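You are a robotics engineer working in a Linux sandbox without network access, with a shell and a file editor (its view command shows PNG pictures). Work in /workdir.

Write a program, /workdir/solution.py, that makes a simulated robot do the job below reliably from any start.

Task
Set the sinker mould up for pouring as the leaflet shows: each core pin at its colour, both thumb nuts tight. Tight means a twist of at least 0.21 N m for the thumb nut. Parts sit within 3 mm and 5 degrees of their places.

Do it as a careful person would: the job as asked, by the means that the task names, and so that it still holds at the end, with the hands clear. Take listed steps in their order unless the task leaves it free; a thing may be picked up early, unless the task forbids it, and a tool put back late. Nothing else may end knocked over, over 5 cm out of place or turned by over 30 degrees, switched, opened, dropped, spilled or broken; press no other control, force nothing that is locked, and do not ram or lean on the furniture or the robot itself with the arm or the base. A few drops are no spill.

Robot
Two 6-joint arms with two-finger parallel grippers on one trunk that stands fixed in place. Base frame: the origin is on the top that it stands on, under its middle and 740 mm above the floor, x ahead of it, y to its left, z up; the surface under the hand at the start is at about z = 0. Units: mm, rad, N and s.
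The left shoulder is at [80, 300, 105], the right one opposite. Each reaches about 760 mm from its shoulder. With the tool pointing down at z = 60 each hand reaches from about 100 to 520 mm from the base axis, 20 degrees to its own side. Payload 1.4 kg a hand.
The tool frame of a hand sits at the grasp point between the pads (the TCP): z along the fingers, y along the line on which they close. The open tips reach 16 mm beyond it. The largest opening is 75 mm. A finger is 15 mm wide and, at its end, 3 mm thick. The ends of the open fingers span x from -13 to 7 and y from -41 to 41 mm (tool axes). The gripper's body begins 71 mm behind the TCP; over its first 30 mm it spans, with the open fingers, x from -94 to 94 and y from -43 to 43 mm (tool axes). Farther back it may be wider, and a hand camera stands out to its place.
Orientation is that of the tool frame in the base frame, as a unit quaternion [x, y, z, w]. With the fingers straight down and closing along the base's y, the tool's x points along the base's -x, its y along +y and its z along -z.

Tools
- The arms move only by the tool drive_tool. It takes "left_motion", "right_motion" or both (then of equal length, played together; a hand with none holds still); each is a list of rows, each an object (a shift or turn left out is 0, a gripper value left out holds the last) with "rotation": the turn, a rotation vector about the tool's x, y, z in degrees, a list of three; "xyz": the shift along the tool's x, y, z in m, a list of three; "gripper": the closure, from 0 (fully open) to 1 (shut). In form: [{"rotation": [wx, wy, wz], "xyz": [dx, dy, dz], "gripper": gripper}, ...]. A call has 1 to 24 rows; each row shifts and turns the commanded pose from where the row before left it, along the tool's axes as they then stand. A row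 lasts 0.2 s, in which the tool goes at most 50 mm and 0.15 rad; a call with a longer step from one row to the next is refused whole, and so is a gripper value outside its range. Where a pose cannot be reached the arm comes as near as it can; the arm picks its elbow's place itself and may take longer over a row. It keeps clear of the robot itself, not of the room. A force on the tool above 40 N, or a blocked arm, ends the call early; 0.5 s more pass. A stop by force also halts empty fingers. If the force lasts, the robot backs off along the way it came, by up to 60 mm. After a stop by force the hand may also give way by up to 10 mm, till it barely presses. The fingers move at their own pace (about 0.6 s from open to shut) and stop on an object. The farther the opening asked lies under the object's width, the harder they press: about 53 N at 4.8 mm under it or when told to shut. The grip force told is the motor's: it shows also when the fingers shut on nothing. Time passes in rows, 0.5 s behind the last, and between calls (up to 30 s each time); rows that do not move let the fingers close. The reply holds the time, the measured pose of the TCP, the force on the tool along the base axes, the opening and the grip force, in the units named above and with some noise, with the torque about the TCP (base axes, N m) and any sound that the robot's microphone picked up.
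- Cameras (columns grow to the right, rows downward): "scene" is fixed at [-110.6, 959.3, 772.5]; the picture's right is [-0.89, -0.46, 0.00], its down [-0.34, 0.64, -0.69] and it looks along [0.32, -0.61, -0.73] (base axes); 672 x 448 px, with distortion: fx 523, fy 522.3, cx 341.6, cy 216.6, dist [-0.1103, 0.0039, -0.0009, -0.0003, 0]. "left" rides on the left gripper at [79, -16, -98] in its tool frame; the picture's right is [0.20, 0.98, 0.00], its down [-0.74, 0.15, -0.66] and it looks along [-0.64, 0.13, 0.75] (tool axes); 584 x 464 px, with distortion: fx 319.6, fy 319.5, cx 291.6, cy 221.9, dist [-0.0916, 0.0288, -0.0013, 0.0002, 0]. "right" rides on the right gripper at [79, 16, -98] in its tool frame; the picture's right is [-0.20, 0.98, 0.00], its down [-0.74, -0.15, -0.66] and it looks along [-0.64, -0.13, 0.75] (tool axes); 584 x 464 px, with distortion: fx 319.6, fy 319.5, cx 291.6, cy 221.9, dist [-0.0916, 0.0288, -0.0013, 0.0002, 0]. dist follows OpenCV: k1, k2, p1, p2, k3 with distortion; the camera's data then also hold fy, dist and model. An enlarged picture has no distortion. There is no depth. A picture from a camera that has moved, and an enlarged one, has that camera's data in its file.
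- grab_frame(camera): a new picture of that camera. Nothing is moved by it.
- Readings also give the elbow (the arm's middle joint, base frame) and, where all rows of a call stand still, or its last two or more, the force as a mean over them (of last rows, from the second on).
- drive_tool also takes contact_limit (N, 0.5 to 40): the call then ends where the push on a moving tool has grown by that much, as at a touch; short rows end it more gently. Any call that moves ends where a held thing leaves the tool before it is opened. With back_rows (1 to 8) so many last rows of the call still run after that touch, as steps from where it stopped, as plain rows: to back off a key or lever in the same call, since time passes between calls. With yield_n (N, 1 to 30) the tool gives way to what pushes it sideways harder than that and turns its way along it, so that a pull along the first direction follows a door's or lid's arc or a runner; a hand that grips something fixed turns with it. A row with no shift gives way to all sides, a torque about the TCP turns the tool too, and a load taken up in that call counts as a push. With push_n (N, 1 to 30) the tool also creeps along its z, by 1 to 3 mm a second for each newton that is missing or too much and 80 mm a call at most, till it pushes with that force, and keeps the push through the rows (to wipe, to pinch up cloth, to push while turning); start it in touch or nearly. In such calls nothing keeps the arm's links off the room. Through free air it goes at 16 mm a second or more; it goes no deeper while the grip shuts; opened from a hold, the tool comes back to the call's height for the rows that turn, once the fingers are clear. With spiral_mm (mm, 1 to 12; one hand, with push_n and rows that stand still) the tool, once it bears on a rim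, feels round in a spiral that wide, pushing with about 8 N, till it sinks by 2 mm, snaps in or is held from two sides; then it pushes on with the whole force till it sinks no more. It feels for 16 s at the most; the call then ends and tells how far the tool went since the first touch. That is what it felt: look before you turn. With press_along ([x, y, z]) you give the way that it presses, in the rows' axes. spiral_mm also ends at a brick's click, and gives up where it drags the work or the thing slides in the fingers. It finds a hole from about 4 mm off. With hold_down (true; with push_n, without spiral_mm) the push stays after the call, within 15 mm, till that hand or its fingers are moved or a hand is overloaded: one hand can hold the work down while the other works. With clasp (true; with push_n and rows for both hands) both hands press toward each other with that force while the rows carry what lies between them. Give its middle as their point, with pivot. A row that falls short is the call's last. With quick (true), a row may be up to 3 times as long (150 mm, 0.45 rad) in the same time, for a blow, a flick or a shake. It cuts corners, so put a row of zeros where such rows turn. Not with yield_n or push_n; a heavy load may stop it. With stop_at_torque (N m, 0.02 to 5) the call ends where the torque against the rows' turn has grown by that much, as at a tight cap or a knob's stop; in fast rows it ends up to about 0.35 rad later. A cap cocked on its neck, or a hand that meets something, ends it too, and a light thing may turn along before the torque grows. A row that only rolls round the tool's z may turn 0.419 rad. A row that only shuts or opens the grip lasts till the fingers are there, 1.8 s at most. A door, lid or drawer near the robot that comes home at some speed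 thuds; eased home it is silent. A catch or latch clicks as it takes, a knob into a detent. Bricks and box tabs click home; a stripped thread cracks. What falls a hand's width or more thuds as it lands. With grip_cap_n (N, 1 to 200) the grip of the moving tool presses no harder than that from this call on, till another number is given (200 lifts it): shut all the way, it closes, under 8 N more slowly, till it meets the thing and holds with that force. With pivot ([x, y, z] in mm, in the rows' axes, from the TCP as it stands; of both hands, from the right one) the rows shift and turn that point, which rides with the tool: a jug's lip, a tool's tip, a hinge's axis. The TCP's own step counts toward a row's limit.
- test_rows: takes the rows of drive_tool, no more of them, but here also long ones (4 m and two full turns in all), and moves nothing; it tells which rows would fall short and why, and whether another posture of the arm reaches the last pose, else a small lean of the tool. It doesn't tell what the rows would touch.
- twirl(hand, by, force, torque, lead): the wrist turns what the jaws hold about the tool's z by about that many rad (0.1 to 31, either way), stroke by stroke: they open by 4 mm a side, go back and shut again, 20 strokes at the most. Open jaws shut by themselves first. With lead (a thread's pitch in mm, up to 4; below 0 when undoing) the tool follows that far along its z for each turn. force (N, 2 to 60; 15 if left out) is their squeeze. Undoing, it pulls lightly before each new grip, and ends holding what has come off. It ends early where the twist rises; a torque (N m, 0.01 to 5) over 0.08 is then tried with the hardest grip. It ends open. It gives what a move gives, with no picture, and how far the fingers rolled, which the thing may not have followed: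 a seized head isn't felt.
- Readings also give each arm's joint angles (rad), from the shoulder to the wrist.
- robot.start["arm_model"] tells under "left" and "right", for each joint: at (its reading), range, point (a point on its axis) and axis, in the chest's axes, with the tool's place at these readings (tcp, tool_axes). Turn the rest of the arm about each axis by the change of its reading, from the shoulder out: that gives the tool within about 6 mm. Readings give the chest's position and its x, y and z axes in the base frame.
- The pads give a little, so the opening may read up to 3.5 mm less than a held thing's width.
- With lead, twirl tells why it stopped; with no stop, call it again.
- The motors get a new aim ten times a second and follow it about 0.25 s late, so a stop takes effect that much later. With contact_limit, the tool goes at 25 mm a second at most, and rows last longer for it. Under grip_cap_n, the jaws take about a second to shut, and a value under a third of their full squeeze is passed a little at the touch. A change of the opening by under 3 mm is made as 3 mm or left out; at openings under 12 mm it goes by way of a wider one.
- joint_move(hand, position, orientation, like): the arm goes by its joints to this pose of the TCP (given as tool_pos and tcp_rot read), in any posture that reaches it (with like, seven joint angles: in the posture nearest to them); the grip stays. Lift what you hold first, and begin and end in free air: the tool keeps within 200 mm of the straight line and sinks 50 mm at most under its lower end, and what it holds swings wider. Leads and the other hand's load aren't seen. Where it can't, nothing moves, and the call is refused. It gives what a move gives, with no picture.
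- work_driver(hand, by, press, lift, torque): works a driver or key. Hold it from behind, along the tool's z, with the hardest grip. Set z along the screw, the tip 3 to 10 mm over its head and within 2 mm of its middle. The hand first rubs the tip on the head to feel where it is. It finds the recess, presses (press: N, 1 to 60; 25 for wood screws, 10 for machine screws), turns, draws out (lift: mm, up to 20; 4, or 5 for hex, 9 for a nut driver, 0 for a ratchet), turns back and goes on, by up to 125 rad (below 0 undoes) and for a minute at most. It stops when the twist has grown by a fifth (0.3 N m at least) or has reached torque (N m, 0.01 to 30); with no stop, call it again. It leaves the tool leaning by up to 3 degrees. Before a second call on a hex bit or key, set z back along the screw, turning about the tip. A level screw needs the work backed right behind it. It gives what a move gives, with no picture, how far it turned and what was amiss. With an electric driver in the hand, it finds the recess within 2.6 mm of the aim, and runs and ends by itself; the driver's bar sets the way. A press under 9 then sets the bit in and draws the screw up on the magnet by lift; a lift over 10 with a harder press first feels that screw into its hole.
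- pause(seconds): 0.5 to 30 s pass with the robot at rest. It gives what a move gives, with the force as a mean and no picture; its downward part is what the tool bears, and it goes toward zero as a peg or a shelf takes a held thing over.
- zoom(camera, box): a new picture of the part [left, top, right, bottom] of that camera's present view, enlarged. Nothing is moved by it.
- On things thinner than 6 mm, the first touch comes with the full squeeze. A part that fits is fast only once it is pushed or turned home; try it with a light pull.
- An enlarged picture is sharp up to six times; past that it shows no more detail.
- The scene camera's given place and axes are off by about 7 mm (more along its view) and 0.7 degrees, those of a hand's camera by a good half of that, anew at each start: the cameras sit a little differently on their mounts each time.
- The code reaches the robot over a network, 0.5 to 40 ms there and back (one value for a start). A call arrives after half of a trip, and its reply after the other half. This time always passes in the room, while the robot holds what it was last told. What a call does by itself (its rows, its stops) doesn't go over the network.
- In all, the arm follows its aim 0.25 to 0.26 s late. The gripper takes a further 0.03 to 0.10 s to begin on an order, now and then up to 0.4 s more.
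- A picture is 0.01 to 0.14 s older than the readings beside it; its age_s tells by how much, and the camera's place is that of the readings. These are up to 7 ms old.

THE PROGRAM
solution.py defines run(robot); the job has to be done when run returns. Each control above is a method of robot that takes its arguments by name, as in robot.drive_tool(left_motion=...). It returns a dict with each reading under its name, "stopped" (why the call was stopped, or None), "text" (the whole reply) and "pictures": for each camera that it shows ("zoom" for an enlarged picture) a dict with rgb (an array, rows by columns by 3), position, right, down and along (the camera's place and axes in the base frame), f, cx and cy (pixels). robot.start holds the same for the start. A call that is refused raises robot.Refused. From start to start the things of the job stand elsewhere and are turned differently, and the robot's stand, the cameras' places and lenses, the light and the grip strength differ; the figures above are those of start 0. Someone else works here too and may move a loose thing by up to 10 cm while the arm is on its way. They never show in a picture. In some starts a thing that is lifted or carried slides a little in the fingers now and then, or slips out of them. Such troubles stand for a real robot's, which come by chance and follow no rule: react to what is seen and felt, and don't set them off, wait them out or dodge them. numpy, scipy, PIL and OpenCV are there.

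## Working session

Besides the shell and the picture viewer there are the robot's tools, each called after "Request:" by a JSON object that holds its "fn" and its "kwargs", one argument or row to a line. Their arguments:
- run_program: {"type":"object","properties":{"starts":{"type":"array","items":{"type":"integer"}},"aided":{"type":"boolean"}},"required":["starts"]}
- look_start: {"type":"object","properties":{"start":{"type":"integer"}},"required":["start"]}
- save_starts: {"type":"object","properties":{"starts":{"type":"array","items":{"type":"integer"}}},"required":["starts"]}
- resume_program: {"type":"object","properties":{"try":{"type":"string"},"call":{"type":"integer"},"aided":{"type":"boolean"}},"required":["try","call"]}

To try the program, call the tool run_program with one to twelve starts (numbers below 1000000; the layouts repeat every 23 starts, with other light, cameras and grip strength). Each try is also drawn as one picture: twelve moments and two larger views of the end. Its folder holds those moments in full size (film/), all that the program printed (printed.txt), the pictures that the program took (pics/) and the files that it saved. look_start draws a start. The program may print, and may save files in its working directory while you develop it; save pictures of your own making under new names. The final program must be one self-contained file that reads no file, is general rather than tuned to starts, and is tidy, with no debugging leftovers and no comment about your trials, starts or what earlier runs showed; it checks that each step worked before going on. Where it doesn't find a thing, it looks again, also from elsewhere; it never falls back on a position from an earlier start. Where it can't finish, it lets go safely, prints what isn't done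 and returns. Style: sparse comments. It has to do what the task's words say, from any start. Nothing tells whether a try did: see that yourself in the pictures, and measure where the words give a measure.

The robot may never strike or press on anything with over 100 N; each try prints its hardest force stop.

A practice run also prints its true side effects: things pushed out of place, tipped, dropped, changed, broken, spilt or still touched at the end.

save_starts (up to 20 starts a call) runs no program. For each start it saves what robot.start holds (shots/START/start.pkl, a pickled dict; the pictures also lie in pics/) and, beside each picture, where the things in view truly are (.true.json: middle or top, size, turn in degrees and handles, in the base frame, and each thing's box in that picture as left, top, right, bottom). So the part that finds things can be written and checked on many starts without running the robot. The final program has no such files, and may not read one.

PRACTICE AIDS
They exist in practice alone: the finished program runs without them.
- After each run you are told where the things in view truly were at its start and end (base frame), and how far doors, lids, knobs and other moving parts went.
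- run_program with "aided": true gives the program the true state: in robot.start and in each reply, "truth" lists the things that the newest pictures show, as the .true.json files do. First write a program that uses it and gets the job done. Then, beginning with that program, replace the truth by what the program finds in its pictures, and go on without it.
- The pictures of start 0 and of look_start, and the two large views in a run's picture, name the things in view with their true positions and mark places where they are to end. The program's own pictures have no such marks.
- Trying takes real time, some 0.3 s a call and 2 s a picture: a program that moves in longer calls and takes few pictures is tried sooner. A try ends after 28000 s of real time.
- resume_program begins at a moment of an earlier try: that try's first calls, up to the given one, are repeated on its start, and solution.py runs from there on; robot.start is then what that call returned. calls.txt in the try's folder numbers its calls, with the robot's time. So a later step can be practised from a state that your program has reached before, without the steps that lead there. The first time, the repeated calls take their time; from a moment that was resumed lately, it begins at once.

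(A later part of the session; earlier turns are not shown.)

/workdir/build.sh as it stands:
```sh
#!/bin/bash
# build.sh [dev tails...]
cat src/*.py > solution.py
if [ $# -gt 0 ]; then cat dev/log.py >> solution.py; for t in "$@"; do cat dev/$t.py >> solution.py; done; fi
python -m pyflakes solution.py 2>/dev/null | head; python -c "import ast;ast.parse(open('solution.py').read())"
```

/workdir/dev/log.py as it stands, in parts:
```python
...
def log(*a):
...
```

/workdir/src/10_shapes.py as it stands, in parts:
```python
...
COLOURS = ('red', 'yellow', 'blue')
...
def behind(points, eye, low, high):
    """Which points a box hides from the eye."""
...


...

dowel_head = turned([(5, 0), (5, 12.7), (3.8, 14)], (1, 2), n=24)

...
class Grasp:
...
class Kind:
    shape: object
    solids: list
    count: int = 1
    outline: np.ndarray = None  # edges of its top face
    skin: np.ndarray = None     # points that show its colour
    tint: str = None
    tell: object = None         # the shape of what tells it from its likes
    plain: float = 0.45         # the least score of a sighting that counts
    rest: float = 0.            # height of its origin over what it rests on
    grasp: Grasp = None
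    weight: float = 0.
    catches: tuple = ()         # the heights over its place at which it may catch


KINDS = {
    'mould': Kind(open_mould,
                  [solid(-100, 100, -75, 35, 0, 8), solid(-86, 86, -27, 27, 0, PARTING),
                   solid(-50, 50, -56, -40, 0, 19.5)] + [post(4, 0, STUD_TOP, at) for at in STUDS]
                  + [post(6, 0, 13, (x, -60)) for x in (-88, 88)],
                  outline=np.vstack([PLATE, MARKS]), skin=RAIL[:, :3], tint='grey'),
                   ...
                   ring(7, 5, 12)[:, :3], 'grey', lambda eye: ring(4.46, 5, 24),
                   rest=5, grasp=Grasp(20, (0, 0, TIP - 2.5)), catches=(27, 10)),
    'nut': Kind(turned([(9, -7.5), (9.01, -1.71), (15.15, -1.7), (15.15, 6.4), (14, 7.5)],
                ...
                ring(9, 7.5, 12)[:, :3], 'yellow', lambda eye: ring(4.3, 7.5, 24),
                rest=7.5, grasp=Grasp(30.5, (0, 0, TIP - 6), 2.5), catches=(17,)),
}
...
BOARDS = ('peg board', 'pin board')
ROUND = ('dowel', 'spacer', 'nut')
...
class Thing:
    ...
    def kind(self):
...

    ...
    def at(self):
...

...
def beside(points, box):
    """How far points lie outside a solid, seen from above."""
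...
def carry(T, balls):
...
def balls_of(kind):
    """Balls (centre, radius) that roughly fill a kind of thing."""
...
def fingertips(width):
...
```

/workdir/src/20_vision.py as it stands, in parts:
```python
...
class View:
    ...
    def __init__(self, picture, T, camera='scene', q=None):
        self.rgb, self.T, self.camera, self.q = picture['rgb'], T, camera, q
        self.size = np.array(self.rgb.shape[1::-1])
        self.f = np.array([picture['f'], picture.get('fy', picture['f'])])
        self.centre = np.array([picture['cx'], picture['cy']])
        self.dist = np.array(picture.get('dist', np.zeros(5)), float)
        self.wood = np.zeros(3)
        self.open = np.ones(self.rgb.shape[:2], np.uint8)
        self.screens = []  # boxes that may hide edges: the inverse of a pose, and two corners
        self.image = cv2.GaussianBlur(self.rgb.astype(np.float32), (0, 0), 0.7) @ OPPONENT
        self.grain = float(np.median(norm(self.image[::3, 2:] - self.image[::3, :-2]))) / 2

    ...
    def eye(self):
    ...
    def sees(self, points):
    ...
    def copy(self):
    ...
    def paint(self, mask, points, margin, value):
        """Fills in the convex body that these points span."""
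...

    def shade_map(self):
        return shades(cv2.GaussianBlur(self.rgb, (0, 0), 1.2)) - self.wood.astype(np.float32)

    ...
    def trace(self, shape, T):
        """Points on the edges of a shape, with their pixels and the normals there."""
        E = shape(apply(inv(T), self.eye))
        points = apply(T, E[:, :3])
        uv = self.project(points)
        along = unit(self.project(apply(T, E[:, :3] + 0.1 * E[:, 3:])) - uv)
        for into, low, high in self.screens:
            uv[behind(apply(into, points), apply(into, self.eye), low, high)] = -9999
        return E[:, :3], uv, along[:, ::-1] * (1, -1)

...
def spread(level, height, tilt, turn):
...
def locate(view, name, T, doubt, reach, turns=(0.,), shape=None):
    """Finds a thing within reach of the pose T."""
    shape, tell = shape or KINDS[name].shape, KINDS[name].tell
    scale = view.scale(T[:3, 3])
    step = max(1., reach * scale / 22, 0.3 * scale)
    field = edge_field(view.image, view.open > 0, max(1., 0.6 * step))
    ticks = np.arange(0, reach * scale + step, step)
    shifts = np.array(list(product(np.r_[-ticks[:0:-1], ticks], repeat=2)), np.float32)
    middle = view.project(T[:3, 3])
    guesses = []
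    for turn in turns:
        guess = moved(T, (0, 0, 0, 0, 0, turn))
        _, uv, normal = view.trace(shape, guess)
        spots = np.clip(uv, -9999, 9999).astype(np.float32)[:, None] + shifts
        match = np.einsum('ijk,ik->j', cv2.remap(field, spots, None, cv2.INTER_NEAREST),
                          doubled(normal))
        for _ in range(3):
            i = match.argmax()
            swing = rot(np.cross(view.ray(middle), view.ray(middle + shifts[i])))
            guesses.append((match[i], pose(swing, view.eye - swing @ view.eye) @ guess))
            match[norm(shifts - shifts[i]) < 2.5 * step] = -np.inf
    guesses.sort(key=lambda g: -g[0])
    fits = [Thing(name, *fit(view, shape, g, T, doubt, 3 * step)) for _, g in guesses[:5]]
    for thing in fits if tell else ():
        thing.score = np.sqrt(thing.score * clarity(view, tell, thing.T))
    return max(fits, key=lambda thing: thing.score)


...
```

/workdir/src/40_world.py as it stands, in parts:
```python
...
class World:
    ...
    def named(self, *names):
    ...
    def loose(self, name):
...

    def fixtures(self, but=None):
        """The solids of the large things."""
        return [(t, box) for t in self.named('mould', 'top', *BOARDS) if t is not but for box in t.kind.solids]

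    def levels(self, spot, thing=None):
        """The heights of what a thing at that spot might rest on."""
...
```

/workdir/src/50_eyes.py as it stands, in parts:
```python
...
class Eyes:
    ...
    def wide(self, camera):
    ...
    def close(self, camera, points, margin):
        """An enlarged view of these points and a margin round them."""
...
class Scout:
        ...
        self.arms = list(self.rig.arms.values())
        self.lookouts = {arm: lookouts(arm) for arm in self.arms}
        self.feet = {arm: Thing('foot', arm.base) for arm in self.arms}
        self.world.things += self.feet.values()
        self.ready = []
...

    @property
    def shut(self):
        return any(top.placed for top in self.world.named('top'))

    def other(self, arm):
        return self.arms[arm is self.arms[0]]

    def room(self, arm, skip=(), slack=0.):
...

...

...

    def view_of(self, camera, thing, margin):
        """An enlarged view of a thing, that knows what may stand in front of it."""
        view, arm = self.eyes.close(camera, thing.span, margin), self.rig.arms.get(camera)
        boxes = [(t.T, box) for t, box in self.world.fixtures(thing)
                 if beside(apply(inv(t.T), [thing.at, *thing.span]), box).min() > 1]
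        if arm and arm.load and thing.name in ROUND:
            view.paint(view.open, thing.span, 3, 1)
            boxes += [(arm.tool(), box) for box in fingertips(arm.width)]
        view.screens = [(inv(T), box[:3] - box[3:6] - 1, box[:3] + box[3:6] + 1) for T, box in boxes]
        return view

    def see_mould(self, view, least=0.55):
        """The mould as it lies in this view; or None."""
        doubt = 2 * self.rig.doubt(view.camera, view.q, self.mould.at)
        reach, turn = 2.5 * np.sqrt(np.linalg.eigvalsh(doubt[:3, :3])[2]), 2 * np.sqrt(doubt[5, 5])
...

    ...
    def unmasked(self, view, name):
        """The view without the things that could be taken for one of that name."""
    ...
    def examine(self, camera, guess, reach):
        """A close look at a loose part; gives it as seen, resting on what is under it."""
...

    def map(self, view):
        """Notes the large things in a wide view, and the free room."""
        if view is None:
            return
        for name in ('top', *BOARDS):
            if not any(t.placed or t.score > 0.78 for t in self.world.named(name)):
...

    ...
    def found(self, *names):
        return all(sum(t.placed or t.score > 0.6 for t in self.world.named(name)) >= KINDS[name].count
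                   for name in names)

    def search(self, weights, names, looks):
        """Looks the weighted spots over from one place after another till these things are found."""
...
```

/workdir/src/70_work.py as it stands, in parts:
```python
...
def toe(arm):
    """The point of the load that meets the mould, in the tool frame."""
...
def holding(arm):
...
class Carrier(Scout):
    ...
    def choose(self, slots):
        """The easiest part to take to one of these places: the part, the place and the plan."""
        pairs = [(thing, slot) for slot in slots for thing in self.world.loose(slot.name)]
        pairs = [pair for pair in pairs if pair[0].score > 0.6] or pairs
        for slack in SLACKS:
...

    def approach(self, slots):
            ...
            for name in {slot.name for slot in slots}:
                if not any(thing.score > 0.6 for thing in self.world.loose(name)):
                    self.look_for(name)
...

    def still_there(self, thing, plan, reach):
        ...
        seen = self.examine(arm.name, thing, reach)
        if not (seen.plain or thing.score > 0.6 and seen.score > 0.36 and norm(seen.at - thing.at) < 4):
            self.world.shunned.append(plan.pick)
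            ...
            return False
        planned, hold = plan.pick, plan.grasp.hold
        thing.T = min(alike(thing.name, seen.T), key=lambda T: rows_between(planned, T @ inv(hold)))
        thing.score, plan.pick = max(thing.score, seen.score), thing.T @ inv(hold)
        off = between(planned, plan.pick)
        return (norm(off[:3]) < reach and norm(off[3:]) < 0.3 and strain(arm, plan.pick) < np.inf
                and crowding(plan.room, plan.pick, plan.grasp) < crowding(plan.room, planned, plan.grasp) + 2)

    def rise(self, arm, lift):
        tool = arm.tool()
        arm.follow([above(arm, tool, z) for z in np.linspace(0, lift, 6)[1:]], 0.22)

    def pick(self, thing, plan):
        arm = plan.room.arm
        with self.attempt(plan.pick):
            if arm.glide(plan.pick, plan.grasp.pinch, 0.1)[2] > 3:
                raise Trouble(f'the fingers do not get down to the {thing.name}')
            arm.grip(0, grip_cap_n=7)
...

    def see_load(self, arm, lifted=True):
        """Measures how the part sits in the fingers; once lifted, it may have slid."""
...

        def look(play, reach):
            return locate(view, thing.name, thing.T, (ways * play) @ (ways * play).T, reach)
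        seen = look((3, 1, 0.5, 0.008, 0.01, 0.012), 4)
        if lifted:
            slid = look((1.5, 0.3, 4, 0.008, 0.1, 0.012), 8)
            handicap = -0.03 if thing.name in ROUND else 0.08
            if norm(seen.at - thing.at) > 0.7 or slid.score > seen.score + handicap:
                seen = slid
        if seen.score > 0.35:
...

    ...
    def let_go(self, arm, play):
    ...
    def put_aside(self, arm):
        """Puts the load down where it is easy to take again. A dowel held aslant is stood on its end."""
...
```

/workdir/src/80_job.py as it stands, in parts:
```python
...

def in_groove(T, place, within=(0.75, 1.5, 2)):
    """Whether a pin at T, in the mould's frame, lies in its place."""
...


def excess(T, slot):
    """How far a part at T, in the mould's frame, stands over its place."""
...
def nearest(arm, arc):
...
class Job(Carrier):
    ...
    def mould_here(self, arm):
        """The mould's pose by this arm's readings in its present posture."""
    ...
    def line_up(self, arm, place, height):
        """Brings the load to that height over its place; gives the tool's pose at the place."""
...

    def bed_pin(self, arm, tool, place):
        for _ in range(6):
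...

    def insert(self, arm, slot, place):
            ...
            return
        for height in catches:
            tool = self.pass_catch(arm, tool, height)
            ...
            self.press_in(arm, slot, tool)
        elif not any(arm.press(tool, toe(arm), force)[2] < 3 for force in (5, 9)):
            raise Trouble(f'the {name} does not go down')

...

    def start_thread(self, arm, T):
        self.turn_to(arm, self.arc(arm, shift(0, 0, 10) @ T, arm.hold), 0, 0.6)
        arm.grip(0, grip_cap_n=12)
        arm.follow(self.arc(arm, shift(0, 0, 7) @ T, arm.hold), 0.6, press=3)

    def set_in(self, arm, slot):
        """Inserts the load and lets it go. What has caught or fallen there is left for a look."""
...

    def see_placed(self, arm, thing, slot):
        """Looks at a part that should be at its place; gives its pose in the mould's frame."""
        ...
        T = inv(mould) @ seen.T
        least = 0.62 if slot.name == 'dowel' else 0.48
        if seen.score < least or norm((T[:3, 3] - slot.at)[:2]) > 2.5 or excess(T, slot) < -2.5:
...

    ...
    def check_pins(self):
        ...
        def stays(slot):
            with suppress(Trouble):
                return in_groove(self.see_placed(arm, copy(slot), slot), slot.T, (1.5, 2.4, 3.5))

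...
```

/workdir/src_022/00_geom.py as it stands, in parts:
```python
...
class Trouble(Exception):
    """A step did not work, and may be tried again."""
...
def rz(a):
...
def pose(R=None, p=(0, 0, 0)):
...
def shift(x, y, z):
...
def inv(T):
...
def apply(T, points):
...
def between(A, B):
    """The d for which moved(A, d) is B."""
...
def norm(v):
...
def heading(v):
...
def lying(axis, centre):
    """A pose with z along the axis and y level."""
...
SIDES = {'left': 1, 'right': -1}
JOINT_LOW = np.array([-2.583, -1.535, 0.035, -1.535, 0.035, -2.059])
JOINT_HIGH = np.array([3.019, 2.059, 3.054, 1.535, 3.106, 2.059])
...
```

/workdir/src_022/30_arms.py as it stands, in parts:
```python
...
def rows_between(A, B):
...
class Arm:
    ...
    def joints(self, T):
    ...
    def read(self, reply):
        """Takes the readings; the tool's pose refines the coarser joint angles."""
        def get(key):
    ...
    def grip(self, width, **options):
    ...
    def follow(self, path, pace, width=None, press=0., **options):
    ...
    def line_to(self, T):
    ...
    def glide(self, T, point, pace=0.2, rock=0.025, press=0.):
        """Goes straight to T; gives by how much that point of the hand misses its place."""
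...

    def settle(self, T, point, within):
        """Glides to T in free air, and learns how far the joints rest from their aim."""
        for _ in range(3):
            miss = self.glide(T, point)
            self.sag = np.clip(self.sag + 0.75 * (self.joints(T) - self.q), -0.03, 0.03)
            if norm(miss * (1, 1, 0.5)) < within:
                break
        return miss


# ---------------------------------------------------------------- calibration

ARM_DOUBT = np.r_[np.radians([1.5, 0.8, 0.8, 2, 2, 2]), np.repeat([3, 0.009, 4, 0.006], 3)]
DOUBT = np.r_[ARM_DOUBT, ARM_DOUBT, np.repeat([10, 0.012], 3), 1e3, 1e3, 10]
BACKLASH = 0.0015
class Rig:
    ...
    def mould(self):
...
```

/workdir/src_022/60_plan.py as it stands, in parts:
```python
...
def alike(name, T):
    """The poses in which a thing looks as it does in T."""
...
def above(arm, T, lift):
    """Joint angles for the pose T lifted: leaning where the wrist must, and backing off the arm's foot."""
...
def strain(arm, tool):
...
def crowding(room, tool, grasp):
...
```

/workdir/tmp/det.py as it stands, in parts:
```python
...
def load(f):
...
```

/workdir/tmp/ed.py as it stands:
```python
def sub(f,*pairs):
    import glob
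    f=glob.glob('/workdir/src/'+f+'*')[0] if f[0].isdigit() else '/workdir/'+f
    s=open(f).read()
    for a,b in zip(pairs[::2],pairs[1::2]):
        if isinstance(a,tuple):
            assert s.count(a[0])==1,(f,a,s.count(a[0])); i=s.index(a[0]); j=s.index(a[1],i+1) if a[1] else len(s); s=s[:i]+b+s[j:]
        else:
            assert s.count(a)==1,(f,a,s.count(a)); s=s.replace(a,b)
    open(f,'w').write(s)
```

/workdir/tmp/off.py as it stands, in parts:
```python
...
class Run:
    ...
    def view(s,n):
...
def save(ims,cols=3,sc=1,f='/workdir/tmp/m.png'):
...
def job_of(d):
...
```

```bash
cd /workdir; awk '{n=substr($1,2)+0} n>=573 && n<=660' runs/023_start43/log.txt | grep -vE "glide.*\(\)" | cut -c1-130 | head -40; awk '{n=substr($1,2)+0} n>=325 && n<=430' runs/023_start35/log.txt | grep -vE "glide.*\(\)" | cut -c1-190 | head -40; cat > tmp/t.py <<'EOF'
exec(open('/workdir/tmp/off.py').read())
ims=[]
r=Run('runs/023_start43')
for n in (360,544,583):
    v=r.view(n); ims.append(v.rgb)
r=Run('runs/023_start35')
ns=[n for n in r.pics if 410<n<437]; print(ns)
for n in (ns[-5],ns[-4],ns[-1]):
    v=r.view(n); ims.append(v.rgb)
save(ims,3,.8)
EOF
python tmp/t.py
```

```text
[573 753s]   glide z 39.55 miss [-0.11  0.3  -0.6 ] (0.05, 0.015) 1.50 F [1.0, 0.1, 1.0]
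[574 753s] load 0.89 w 11.60 [-4.68  0.62 14.59] [-0.993, 0.016, 0.116]
[575 753s] see_mould left 0.85 [ 1.19  0.87 -0.23  0.02 -0.21 -0.02]
[576 753s] load 0.89 w 11.60 [-4.71  0.64 14.62] [-0.993, 0.016, 0.114]
[577 753s] see_mould left 0.86 [ 1.19  0.85 -0.23  0.02 -0.21 -0.03]
[580 757s] see_mould left 0.86 [ 1.23  0.96 -0.28  0.07 -0.16  0.01]
[582 761s]   glide z 39.60 miss [-0.97  0.46 -0.89] (0.05, 0.015) 1.50 F [-0.7, -1.1, 1.0]
[583 761s] load 0.90 w 11.60 [-4.68  0.62 14.49] [-0.995, 0.015, 0.103]
[584 761s] see_mould left 0.84 [ 1.35  0.59 -0.29  0.03 -0.21 -0.07]
[585 761s] load 0.92 w 11.60 [-4.66  0.58 14.41] [-0.995, 0.014, 0.101]
[586 761s] see_mould left 0.85 [ 1.35  0.58 -0.28  0.02 -0.21 -0.08]
[593 772s] see_mould left 0.86 [ 1.13  1.16 -0.1   0.06 -0.16  0.09]
[596 776s] see_mould left 0.86 [ 1.09  1.36 -0.44  0.08 -0.13  0.04]
[598 780s]   glide z 39.36 miss [-0.23  0.02 -0.35] (0.05, 0.015) 1.50 F [0.2, 0.7, 1.7]
[599 780s] load 0.93 w 11.60 [-4.66  0.56 14.38] [-0.995, 0.013, 0.1]
[600 780s] see_mould left 0.87 [ 1.45  0.6  -0.39  0.11 -0.18 -0.13]
[601 780s] load 0.92 w 11.60 [-4.65  0.57 14.38] [-0.995, 0.013, 0.1]
[602 780s] see_mould left 0.86 [ 1.45  0.6  -0.41  0.11 -0.17 -0.13]
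[609 790s] see_mould left 0.85 [ 1.28  0.9  -0.3   0.1  -0.15 -0.  ]
[612 794s] see_mould left 0.86 [ 1.21  0.72 -0.4   0.06 -0.12 -0.04]
[614 798s]   glide z 39.37 miss [-0.39  0.56 -0.44] (0.05, 0.015) 1.50 F [-0.9, -0.1, 0.3]
[615 798s] load 0.92 w 11.60 [-4.66  0.61 14.37] [-0.995, 0.015, 0.096]
[616 798s] see_mould left 0.85 [ 1.33  0.68 -0.39  0.06 -0.16 -0.07]
[617 798s] load 0.93 w 11.60 [-4.68  0.61 14.41] [-0.995, 0.016, 0.095]
[618 798s] see_mould left 0.84 [ 1.32  0.67 -0.38  0.06 -0.16 -0.07]
[623 805s] see_mould left 0.86 [ 1.48  0.46 -0.11  0.11 -0.15 -0.1 ]
[625 809s]   glide z 39.70 miss [-0.65 -0.15  0.13] (0.05, 0.015) 1.50 F [-1.2, 0.9, 0.9]
[626 809s] load 0.82 w 11.60 [-4.68  0.73 14.38] [-0.996, 0.023, 0.09]
[627 809s] see_mould left 0.85 [ 1.55  0.08 -0.25  0.01 -0.24 -0.19]
[628 809s] load 0.83 w 11.60 [-4.72  0.74 14.44] [-0.996, 0.023, 0.09]
[629 809s] see_mould left 0.85 [ 1.55  0.07 -0.24  0.01 -0.23 -0.19]
[632 813s] see_mould left 0.87 [ 1.13  1.08 -0.38  0.04 -0.13  0.05]
[639 824s] see_mould left 0.86 [ 1.22  0.98 -0.35  0.07 -0.14 -0.  ]
[645 835s]   glide z 39.52 miss [-1.18 -0.57  0.74] (0.05, 0.015) 1.50 F [-0.4, 1.1, 1.2]
[646 835s] load 0.48 w 11.60 [-4.65  0.52 14.27] [-0.996, 0.01, 0.085]
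[647 835s] see_mould left 0.87 [ 1.52  0.67 -0.32  0.04 -0.15 -0.05]
[648 835s] load 0.50 w 11.60 [-4.59  0.38 14.14] [-0.996, 0.002, 0.084]
[649 835s] see_mould left 0.87 [ 1.52  0.67 -0.33  0.04 -0.14 -0.05]
[652 839s] see_mould left 0.85 [ 1.25  1.02 -0.34  0.04 -0.15  0.04]
[655 842s] see_mould left 0.87 [ 1.33  0.66 -0.26  0.03 -0.18 -0.03]
[326 470s] see_mould left 0.81 [ 1.07  0.49 -0.27  0.07 -0.12 -0.08]
[328 474s]   glide z 36.15 miss [ 0.08  0.44 -0.2 ] (0.05, 0.015) 1.50 F [0.5, 0.5, 0.2]
[329 474s] load 0.89 w 11.80 [ 2.02 -0.2  10.22] [-0.982, 0.006, 0.19]
[330 474s] see_mould left 0.81 [ 0.78  0.97 -0.21  0.05 -0.11  0.07]
[335 479s] see_mould left 0.86 [ 1.29  0.43 -0.    0.07 -0.25 -0.03]
[336 479s] placed yellow 0.83 [ 0.17  0.01 -0.21  0.76 -0.   -0.14]
[336 479s] DONE
[336 479s] ===== ['red']
[336 479s] plan red[140.8 481.2   6.7] z[0.65 0.76 0.01] s0.63 [-33. -45.  26.] left 3.60 slack 1 grasp [-10.  90.   8.   0.] z [ 0.    0.01 -1.  ] q [-1.11 -0.08  2.34  0.88  1.58 -0.27] st
[338 484s] go left [135. 474.  63.] [-1.1  -0.14  2.2   1.07  1.58 -0.26] err [ 0.9  0.9 -0.1]
[339 484s] examine left red[140.8 481.2   6.7] z[0.65 0.76 0.01] s0.63 -> red[140.4 483.7   7.5] z[0.64 0.77 0.07] s0.80
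[342 489s] examine left red[140.4 483.7   7.5] z[0.64 0.77 0.07] s0.80 -> red[141.2 483.8   7.5] z[0.64 0.77 0.07] s0.80
[344 494s]   glide z 18.28 miss [0.4  0.84 0.25] (0.1,)  F [0.0, -0.7, 0.2]
[347 496s] load 0.43 w 12.40 [-8.85 -0.25 11.51] [-1.0, 0.003, 0.01]
[352 504s] go left [178. 446.  67.] [-0.72 -0.2   2.23  1.1   1.58 -0.75] err [ 0.6  0.8 -1.8]
[355 506s] load 0.54 w 11.80 [-8.81  0.08 12.22] [-1.0, 0.021, 0.015]
[356 506s] see_mould left 0.87 [ 0.44  0.65 -0.33  0.08 -0.06 -0.09]
[359 510s] see_mould left 0.90 [ 0.09  0.83 -0.4   0.12 -0.05 -0.06]
[361 514s]   glide z 37.71 miss [ 0.14 -0.35  0.64] (0.05, 0.015) 1.50 F [-0.6, -0.3, 1.9]
[362 514s] load 0.63 w 11.80 [-8.79  0.31 12.22] [-0.999, 0.034, 0.011]
[363 514s] see_mould left 0.92 [ 0.37  0.57 -0.34  0.09 -0.01 -0.08]
[364 514s] load 0.61 w 11.80 [-8.82  0.28 12.27] [-0.999, 0.037, 0.01]
[365 514s] see_mould left 0.92 [ 0.36  0.57 -0.34  0.1  -0.01 -0.08]
[368 518s] see_mould left 0.91 [ 0.47  0.61 -0.27  0.09 -0.04 -0.09]
[370 522s]   glide z 37.92 miss [ 0.58 -0.72  0.74] (0.05, 0.015) 1.50 F [-0.7, 0.9, 1.5]
[371 522s] load 0.58 w 11.80 [-8.69  0.69 11.99] [-0.999, 0.05, 0.004]
[372 522s] see_mould left 0.90 [ 0.78  0.32 -0.37  0.07 -0.09 -0.18]
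[373 522s] load 0.66 w 11.80 [-8.74  0.07 12.07] [-1.0, 0.024, 0.006]
[374 522s] see_mould left 0.90 [ 0.78  0.32 -0.37  0.07 -0.09 -0.18]
[379 529s] see_mould left 0.91 [ 0.39  0.47 -0.25  0.09 -0.04 -0.08]
[382 533s] see_mould left 0.90 [ 0.22  1.03 -0.44  0.09 -0.04 -0.01]
[384 537s]   glide z 37.58 miss [ 0.26 -0.56  0.76] (0.05, 0.015) 1.50 F [-0.3, 1.0, 1.0]
[385 537s] load 0.67 w 11.80 [-8.63  0.27 11.88] [-0.999, 0.037, 0.001]
[386 537s] see_mould left 0.92 [ 0.25  0.46 -0.41  0.05 -0.02 -0.14]
[387 537s] load 0.72 w 11.80 [-8.65  0.29 11.86] [-0.999, 0.036, -0.001]
[388 537s] see_mould left 0.92 [ 0.25  0.46 -0.41  0.05 -0.01 -0.13]
[391 541s] see_mould left 0.90 [ 0.34  0.8  -0.3   0.09 -0.07 -0.01]
[393 544s]   glide z 37.55 miss [ 0.4  -0.43  1.23] (0.05, 0.015) 1.50 F [0.6, 0.8, 2.3]
[394 544s] load 0.64 w 11.80 [-8.69  0.05 11.95] [-1.0, 0.023, -0.002]
[395 544s] see_mould left 0.90 [ 0.61  0.84 -0.32  0.09 -0.12 -0.01]
[411, 412, 413, 418, 421, 424, 425, 426, 427, 430, 435, 436]
```

View /workdir/tmp/m.png

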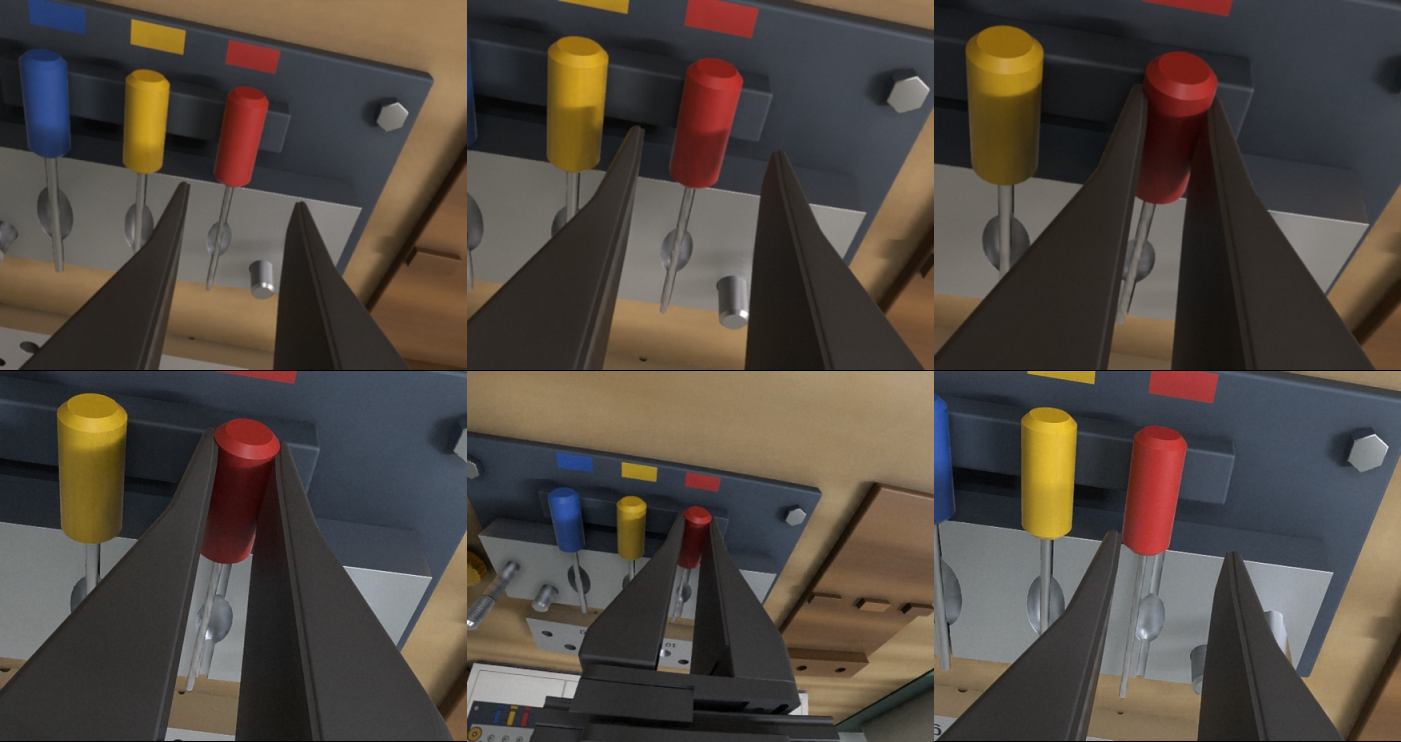

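```bash
cd /workdir; cat > tmp/t.py <<'EOF'
exec(open('/workdir/tmp/off.py').read())
for d in sorted(glob.glob('runs/02[23]_*')):
    out=[];k=0
    for l in open(d+'/log.txt'):
        if '] plan ' in l: name=l.split()[3].split('[')[0]; k=0
        m=re.search(r'load (\S+) w (\S+) \[(.*?)\] \[(.*?)\]',l)
        if m and name in COLOURS and float(m[2])>10:
            a=np.array(m[4].split(','),float); p=np.array(m[3].split(),float)
            if k==0: out.append('|'+name[0])
            if k<3: out.append('%d(%.0f)'%(round(1000*a[1]*np.sign(a[0])),float(m[1])*10))
            k+=1
    print(d[5:].replace('_start',' '),' '.join(out))
d='runs/023_start43'; j=job_of(d); r=Run(d)
for t in j.world.named('top'): j.world.things.remove(t)
_l=locate
def locate(*a,**k):
    s=_l(*a,**k); print('   ',s.at,s.T[:3,2],round(s.score,2)); return s
for n in (360,544):
    v=r.view(n); j.eyes.close=lambda *a:v.copy()
    j.examine('left',Thing('red',lying((1,0,.01),(234.7,395.1,25.9))),20 if n==360 else 6); print()
EOF
python tmp/t.py
```

```text
022 25 
022 27 |b 4(5) -2(5) -2(5) |r 1(5) -8(5) -16(5) |y -3(5) -2(5) |y -5(5) -6(5) -5(5)
022 31 |b 14(5) 0(9) -2(9) |y -2(8) -1(7) -4(6) |y -1(5) -11(8) -9(5) |r -11(8) -4(8) |r -4(5) -26(7) -12(5)
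022 34 |y 6(9) 0(8) 2(9) |b 8(6) 12(8) 8(9) |r 3(5) -1(8) -1(9)
022 38 |r -2(9) -6(8) -1(9) |b -1(8) -1(9) 6(9) |y -1(8) 14(8) |y 9(9) 7(8) 5(9)
022 39 |r 2(9) -6(8) -5(9) |b 1(9) 0(8) |b 2(8) 0(9) 5(9) |y 15(9) -1(9) 0(9)
022 40 |b 5(5) -2(9) -1(9) |y 0(6) 9(7) |y -22(5) -8(8) -13(8) |r 5(5) -3(5) -5(5)
022 41 |y 3(5) -7(5) -19(9) |b 0(5) -15(6) -14(9) |r -28(6) -47(5) -34(8)
022 42 |r 9(7) -3(8) |r -3(5) 0(8) 0(9) |y 1(9) -4(9) 2(9) |b -18(5) -36(5) -12(6)
022 43 
022 44 |r 3(5) -1(5) 3(5) |b -4(6) 4(7) -1(6) |b 0(5) 0(5) 4(5) |y 0(3) 0(3) |y 4(5) 0(5) -5(5)
022 45 |b 0(6) 5(9) -2(8) |y -5(6) 7(6) 3(7) |r 6(5) 0(5) 6(5)
023 23 |b -9(4) 1(5) 2(5) |y -3(5) -4(5) -5(5) |r -9(9) -7(9) |r 1(5) -2(5) -3(5)
023 24 |r 2(9) -4(8) -1(9) |b 12(9) 7(9) 8(9) |y 3(5) 13(4) |y 18(9) 1(8) 7(9)
023 25 |y 9(5) -15(6) -18(8) |b 3(5) -30(6) -35(6) |r 1(5) -3(5) -2(5)
023 26 |b 3(9) 1(8) -2(5) |y -3(9) -2(9) 4(9) |r -4(9) -4(9) -4(9)
023 28 |y 0(5) 0(5) 3(5) |b 15(5) -16(6) -13(6) |r 7(5) 4(5) 1(5)
023 29 |r -2(5) -31(7) -35(8) |y -26(6) -10(8) -21(8) |b -1(5) -4(8) -4(9)
023 30 |b 3(9) -3(9) 0(9) |r -9(7) -6(8) |r -4(9) -4(8) -8(9) |y 1(9) -6(8) -6(9)
023 31 |y -1(8) 1(7) -4(4) |y -7(9) -20(6) -15(8) |b 2(9) 0(9) 1(8) |r -17(8) 1(9) 2(9)
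023 32 |y -17(6)
023 33 |r 4(5) -7(5) -5(5) |y -3(5) -5(5) -3(5) |b -11(6) 0(7) 5(4)
023 35 |b -2(9) 0(8) -1(9) |y 4(9) -5(9) -6(9) |r -3(4) -21(5) -34(6) |r 1(9) -8(9) -8(9)
023 43 |y 2(9) 15(9) 2(5) |b 3(9) 0(8) 4(9) |r -4(9) 7(8) |r -28(7) -4(8) -2(9) |r -8(4) -12(9) -16(9)
    [235.01 395.4   25.75] [1.   0.   0.01] 0.48
    [235.01 395.4   25.75] [1.   0.   0.01] 0.49
    [236.11 395.59  22.42] [ 0.96 -0.01  0.28] 0.52
    [235.02 395.41  25.68] [-1.   -0.   -0.01] 0.19
    [235.01 395.41  25.69] [-1.   -0.   -0.01] 0.19
    [233.17 395.09  29.61] [-0.99 -0.01  0.11] 0.21
    [237.84 395.67  18.76] [ 0.96 -0.02  0.28] 0.47

    [235.48 395.22  25.02] [1.   0.01 0.01] 0.45
    [235.17 395.06  25.73] [1.   0.   0.01] 0.49
    [233.68 395.02  26.08] [ 0.99 -0.01  0.15] 0.57
    [235.14 395.06  25.73] [-1.   -0.   -0.01] 0.3
    [235.13 395.06  25.73] [-1.   -0.   -0.01] 0.3
    [235.51 395.23  24.95] [-1.   -0.01 -0.01] 0.27
    [231.98 394.79  28.22] [ 0.99 -0.01  0.13] 0.51
```

```bash
cd /workdir; cat > tmp/t.py <<'EOF'
import glob,re,numpy as np
S={}
for d in sorted(glob.glob('runs/02[123]_*')):
    cur=None
    for l in open(d+'/log.txt'):
        if '] plan ' in l: name=l.split()[3].split('[')[0]; cur=[float(re.search(r' s(\d\.\d+)',l)[1])]
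        elif cur and '] examine' in l and len(cur)<3: cur.append(float(l.split()[-1][1:]))
        elif cur and 'LOSE' in l: cur=None
        elif cur and '] load' in l:
            S.setdefault(name,[]).append((cur+cur[-1:])[:3]); cur=None
for k,v in S.items():
    v=np.array(v); print(k,len(v),*[np.sort(v[:,i])[:6] for i in range(3)],np.median(v,0))
EOF
python tmp/t.py
```

```text
dowel 75 [0.61 0.64 0.66 0.67 0.69 0.7 ] [0.51 0.58 0.59 0.63 0.66 0.69] [0.56 0.58 0.66 0.67 0.69 0.72] [0.81 0.82 0.87]
blue 33 [0.61 0.62 0.66 0.67 0.68 0.69] [0.44 0.5  0.53 0.57 0.6  0.6 ] [0.51 0.56 0.56 0.57 0.58 0.6 ] [0.8  0.69 0.74]
yellow 44 [0.63 0.64 0.64 0.67 0.69 0.69] [0.52 0.57 0.58 0.59 0.6  0.61] [0.48 0.5  0.57 0.58 0.59 0.61] [0.79  0.74  0.745]
red 45 [0.6  0.63 0.67 0.69 0.69 0.7 ] [0.61 0.62 0.64 0.64 0.68 0.7 ] [0.53 0.58 0.61 0.66 0.67 0.68] [0.78 0.8  0.78]
top 41 [0.72 0.78 0.79 0.79 0.79 0.8 ] [0.67 0.67 0.69 0.71 0.71 0.72] [0.66 0.66 0.67 0.67 0.72 0.73] [0.83 0.79 0.79]
spacer 62 [0.77 0.78 0.8  0.82 0.82 0.82] [0.59 0.64 0.65 0.67 0.67 0.68] [0.49 0.56 0.56 0.56 0.61 0.61] [0.88 0.8  0.73]
nut 55 [0.7  0.7  0.72 0.73 0.74 0.75] [0.55 0.56 0.57 0.57 0.59 0.6 ] [0.48 0.49 0.54 0.56 0.58 0.58] [0.79 0.69 0.68]
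```

```bash
cd /workdir; cat > tmp/e.py <<'EOF'
from ed import sub
sub('10',
"""    plain: float = 0.45         # the least score of a sighting that counts
""","""    plain: float = 0.45         # the least score of a sighting that counts
    sure: float = 0.6           # the least score of one that ends the search
""",
"""                   rest=5, grasp=Grasp(20,""","""                   sure=0.72, rest=5, grasp=Grasp(20,""",
"""                rest=7.5, grasp=Grasp(30.5,""","""                sure=0.63, rest=7.5, grasp=Grasp(30.5,""",
"""    @property
    def span(self):""","""    @property
    def sure(self):
        return self.score > self.kind.sure

    @property
    def span(self):""",
"(3.8, 14)], (1, 2), n=24)","(3.8, 14)], (1, 2))")
sub('20',
"""    shape, tell = shape or KINDS[name].shape, KINDS[name].tell
""","""    shape, tell = (shape, None) if shape else (KINDS[name].shape, KINDS[name].tell)
""")
sub('30',
("    def settle(","# ---------------------------------------------------------------- calibration"),
'''    def settle(self, T, point, within):
        """Glides to T in free air, and learns how far the joints rest from their aim."""
        sag = self.sag
        for most in (8, 4, 4):
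            miss = self.glide(T, point)
            if miss[2] > most:
                self.sag = sag
                raise Trouble('something holds the hand up')
            self.sag = np.clip(self.sag + 0.75 * (self.joints(T) - self.q), -0.03, 0.03)
            if norm(miss * (1, 1, 0.5)) < within:
                break


''')
sub('40',
"""    def fixtures(""",'''    def likely(self, name):
        things = self.loose(name)
        return [t for t in things if t.score > things[0].score - 0.15]

    def fixtures(''')
sub('50',
("    def view_of(","    def see_mould("),
'''    def view_of(self, camera, thing, margin):
        """An enlarged view of a thing, that knows what may stand in front of it."""
        view, arm = self.eyes.close(camera, thing.span, margin), self.rig.arms.get(camera)
        balls = carry(thing.T, balls_of(thing.kind))
        for fixture, box in self.world.fixtures(thing):
            if np.all(beside(apply(inv(fixture.T), balls[:, :3]), box) > balls[:, 3] + 1):
                view.screen(fixture.T, box)
        if arm and arm.load and thing.name in ROUND:
            view.paint(view.open, thing.span, 3, 1)
            for box in fingertips(arm.width):
                view.screen(arm.tool(), box)
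        return view

''',
'''    def map(self, view):
        """Notes the large things in a wide view, and the free room."""
        if view is None:
            return
''','''    def refit_boards(self, view):
        for board in self.world.named(*BOARDS):
            if view.sees(apply(board.T, board.kind.outline[:, :3])).mean() > 0.4:
                seen = locate(self.unmasked(view, board.name), board.name, board.T, spread(5, 0.1, 0.001, 0.03),
                              12, np.arange(-0.04, 0.05, 0.02))
                if seen.plain:
                    board.T = seen.T

    def map(self, view):
        """Notes the large things in a wide view, and the free room."""
        if view is None:
            return
        if view.camera in SIDES:
            self.refit_boards(view)
''',
"t.placed or t.score > 0.6 for","t.placed or t.sure for")
sub('20',
"""    def shade_map(self):""",'''    def screen(self, T, box):
        """Notes a solid that may hide edges; a round one is turned to face the eye."""
        T = T @ shift(*box[:3])
        if box[6]:
            T = T @ pose(rz(heading(apply(inv(T), self.eye))))
        self.screens = [*self.screens, (inv(T), box[3:6] + 1)]

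    def shade_map(self):''',
"  # boxes that may hide edges: the inverse of a pose, and two corners","",
"""        for into, low, high in self.screens:
            uv[behind(apply(into, points), apply(into, self.eye), low, high)] = -9999""",
"""        for into, half in self.screens:
            uv[behind(apply(into, points), apply(into, self.eye), -half, half)] = -9999""")
sub('70',
"for thing in self.world.loose(slot.name)]","for thing in self.world.likely(slot.name)]",
"if pair[0].score > 0.6] or pairs","if pair[0].sure] or pairs",
"if not any(thing.score > 0.6 for thing","if not any(thing.sure for thing",
"seen.plain or thing.score > 0.6 and","seen.plain or thing.sure and",
("        planned, hold = plan.pick, plan.grasp.hold","    def pick("),
'''        planned, hold = plan.pick, plan.grasp.hold
        allowed = crowding(plan.room, planned, plan.grasp) + 2
        if reach > 10 and any(norm(board.at - thing.at) < 170 for board in self.world.named(*BOARDS)):
            self.refit_boards(self.eyes.wide(arm.name))
            plan.room = self.room(arm, [thing], plan.room.slack)
        thing.T = min(alike(thing.name, seen.T), key=lambda T: rows_between(planned, T @ inv(hold)))
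        thing.score, plan.pick = max(thing.score, seen.score), thing.T @ inv(hold)
        off = between(planned, plan.pick)
        return (norm(off[:3]) < reach and norm(off[3:]) < 0.3 and strain(arm, plan.pick) < np.inf
                and crowding(plan.room, plan.pick, plan.grasp) < allowed)

    def rise(self, arm, lift):
        tool = arm.tool(np.clip(arm.q, JOINT_LOW + 0.036, JOINT_HIGH - 0.036))
        arm.follow([above(arm, tool, z) for z in np.linspace(0, lift, 6)[1:]], 0.22)

''',
("        def look(play, reach):","            handicap ="),
'''        def look(play, reach):
            # The pads square a pin better than its shaft can be told from a groove.
            play = np.multiply(play, (1, 0.2, 1, 0.02, 1, 0.02) if thing.name in COLOURS else 1)
            return locate(view, thing.name, thing.T, (ways * play) @ (ways * play).T, reach, shape=thing.kind.shape)
        seen = look((3, 1, 0.5, 0.008, 0.01, 0.012), 4)
        if lifted:
            slid = look((1.5, 0.3, 4, 0.008, 0.1, 0.012), 8)
''')
sub('80',
"def in_groove(T, place, within=(0.75, 1.5, 2)):","def in_groove(T, place, within=(1.3, 2.3, 3.5)):",
"slot.T, (1.5, 2.4, 3.5))","slot.T, (1.5, 2.6, 4))",
("    def bed_pin(","        for height in catches:"),
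'''    def bed_pin(self, arm, place):
        for _ in range(5):
            arm.glide(self.line_up(arm, place, 4.5), toe(arm), 0.05, 0.015, press=1.5)
            self.see_load(arm)
            if in_groove(inv(self.mould_here(arm)) @ arm.load.T, place, (0.8, 1.4, 3.2)):
                return

    def insert(self, arm, slot, place):
        name, catches = slot.name, slot.kind.catches
        if name in COLOURS:
            self.bed_pin(arm, place)
            return
        tool = self.line_up(arm, place, catches[0] + 3)
''',
"force)[2] < 3 for force","force)[2] < 4.5 for force",
("    def start_thread(","    def set_in("),
'''    def start_thread(self, arm, T):
        arc = self.arc(arm, shift(0, 0, 7) @ T, arm.hold)
        arm.grip(0, grip_cap_n=12)
        arm.follow(arc[nearest(arm, arc):], 0.6, press=3)

''',
"least = 0.62 if slot.name == 'dowel' else 0.48","least = 0.62 if slot.name == 'dowel' and not arm.load else 0.45")
EOF
cd tmp && python e.py; cd ..; cat > tmp/t.py <<'EOF'
exec(open('/workdir/tmp/off.py').read())
def sync(j,r,n):
    v=r.view(n); j.rig=r.rig; j.eyes=r.eyes; j.arms=list(r.rig.arms.values()); r.eyes.close=lambda *a:v.copy(); return v
d='runs/023_start43'; j=job_of(d); r=Run(d)
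for t in j.world.named('top'): j.world.things.remove(t)
for n in (360,544):
    sync(j,r,n); s=j.examine('left',Thing('red',lying((1,0,.01),(234.7,395.1,25.9))),20 if n==360 else 6); print(s.at,s.T[:3,2],s.score)
d='runs/023_start24'; j=job_of(d); r=Run(d); sync(j,r,505); s=j.examine('left',Thing('nut',shift(294,348.6,49.3)),5); print('nut on top',s.at,s.score)
# boards
for st in (30,29,33,43,35,31):
    d=f'runs/023_start{st}'; j=job_of(d); r=Run(d); B=j.world.named(*BOARDS); T0=[b.T for b in B]
    print(st,[(b.name,b.at.round(1)) for b in B]); out={b.name:[] for b in B}
    W=[n for n in r.pics if 'zoom' not in r.files[n] and r.pics[n]['camera']!='scene' and n>35]
    for n in W[:40]:
        v=r.view(n); j.refit_boards(v)
        for b,T in zip(B,T0):
            if b.T is not T: out[b.name].append(between(T,b.T)[[0,1,5]]*(1,1,57)); b.T=T
    for k,o in out.items():
        if o: print('  ',k,len(o),np.median(o,0),'dev',abs(o-np.median(o,0)).max(0))
# held dowels
for d in sorted(glob.glob('runs/023_*')):
    j=job_of(d); r=Run(d); L=open(d+'/log.txt').read().split('\n'); o=[]
    for t in j.world.named('top'): j.world.things.remove(t)
    for i,l in enumerate(L):
        if 'placed dowel' in l and ' 22 F' in L[i-2]:
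            n=int(l.split()[0][1:]); w=sync(j,r,n-1); a=r.rig.arms[w.camera]; m=j.see_mould(w,.3); v=sync(j,r,n)
            j.mould_here=lambda arm:m.T
            slot=min(j.steps['dowels'],key=lambda s:norm(apply(j.mould.T,s.at)-a.tool()[:3,3])); a.load=Thing('dowel',np.eye(4))
            for dz in (0,-12):
                try: T=j.see_placed(a,a.load,Thing('dowel',shift(0,0,dz)@slot.T)); o.append('%.1f'%excess(T,slot))
                except Trouble: o.append('X')
    print(d[-2:],*o,end=' | ')
EOF
python tmp/t.py
```

```text
[234.73 395.4   26.22] [1.   0.01 0.  ] 0.7360489660077237
[234.89 395.02  26.21] [1.   0.   0.01] 0.7983118997358177
nut on top [294.17 348.72  49.5 ] 0.5224453051460585
30 [('peg board', array([320.3,  77.3,   0. ])), ('pin board', array([211.3, 569.2,   0. ]))]
   pin board 13 [-0.42  0.66  0.2 ] dev [1.09 3.93 0.81]
29 [('peg board', array([257.1, 116.9,   0. ])), ('pin board', array([264.1, 595.7,   0. ]))]
   pin board 7 [-2.07 -1.96 -0.12] dev [1.21 3.19 0.16]
33 [('peg board', array([ 355.1, -286.2,    0. ])), ('pin board', array([307.4, 190.8,   0. ]))]
   peg board 8 [-0.32 -4.15 -0.13] dev [3.05 2.78 0.44]
   pin board 10 [-1.22 -0.43 -0.35] dev [1.22 2.7  0.95]
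43 [('pin board', array([309.4, 543.6,   0. ])), ('peg board', array([301.7,  63.3,  -0. ]))]
   pin board 11 [-2.45 -1.13 -0.07] dev [2.39 2.67 0.75]
   peg board 2 [ 0.11 -1.3  -0.37] dev [0.12 1.13 0.11]
35 [('peg board', array([252.8, 115.4,   0. ])), ('pin board', array([221.1, 600.5,   0. ]))]
   peg board 1 [-1.53 -3.3  -1.45] dev [0. 0. 0.]
   pin board 2 [ 1.27 -1.67 -0.2 ] dev [0.69 0.51 0.1 ]
31 [('pin board', array([365.5, 200. ,   0. ])), ('peg board', array([ 349.1, -291. ,    0. ]))]
   pin board 4 [-11.64  -3.97   0.01] dev [3.13 1.86 0.19]
   peg board 5 [-2.46  1.   -0.75] dev [5.8  3.51 0.59]
23 0.5 0.4 0.4 X | 24 0.3 -0.1 0.4 X | 25 -0.2 -0.5 -0.3 X | 26 0.3 0.2 0.2 0.1 | 28 0.1 -0.1 0.3 0.2 | 29 -0.2 -0.5 0.3 X | 30 -0.0 -0.3 0.5 0.4 | 31 -0.1 -0.2 X X | 32 0.2 -0.0 0.2 0.0 | 33 0.3 0.1 0.2 X | 35 X X -0.4 -0.5 | 43 0.2 -0.0 X X | 
```

```bash
cd /workdir; cat > tmp/e.py <<'EOF'
from ed import sub
sub('10',"sure=0.63, ","")
sub('50',"[:, :3])).mean() > 0.4:\n                seen","[:, :3])).mean() > 0.3:\n                seen")
sub('70',
'''    def free_hands(self):''','''    def lower(self, arm):
        """Sets the load down on whatever is under it."""
        thing = arm.load
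        thing.T = arm.tool() @ arm.hold
        drop = thing.span[:, 2].min() - max(self.world.levels(thing.at, thing))
        arm.follow(arm.line_to(shift(0, 0, -drop) @ arm.tool()), 0.1)
        self.let_go(arm, 15)

    def free_hands(self):''',
"        for arm in self.arms * 3:\n","        for put_down, arm in product([self.put_aside] * 3 + [self.lower] * 2, self.arms):\n",
"""                if holding(arm):
                    self.put_aside(arm)""","""                if holding(arm):
                    put_down(arm)""")
EOF
cd tmp && python e.py; cd ..; ./build.sh none
```

```text
(no output)
```

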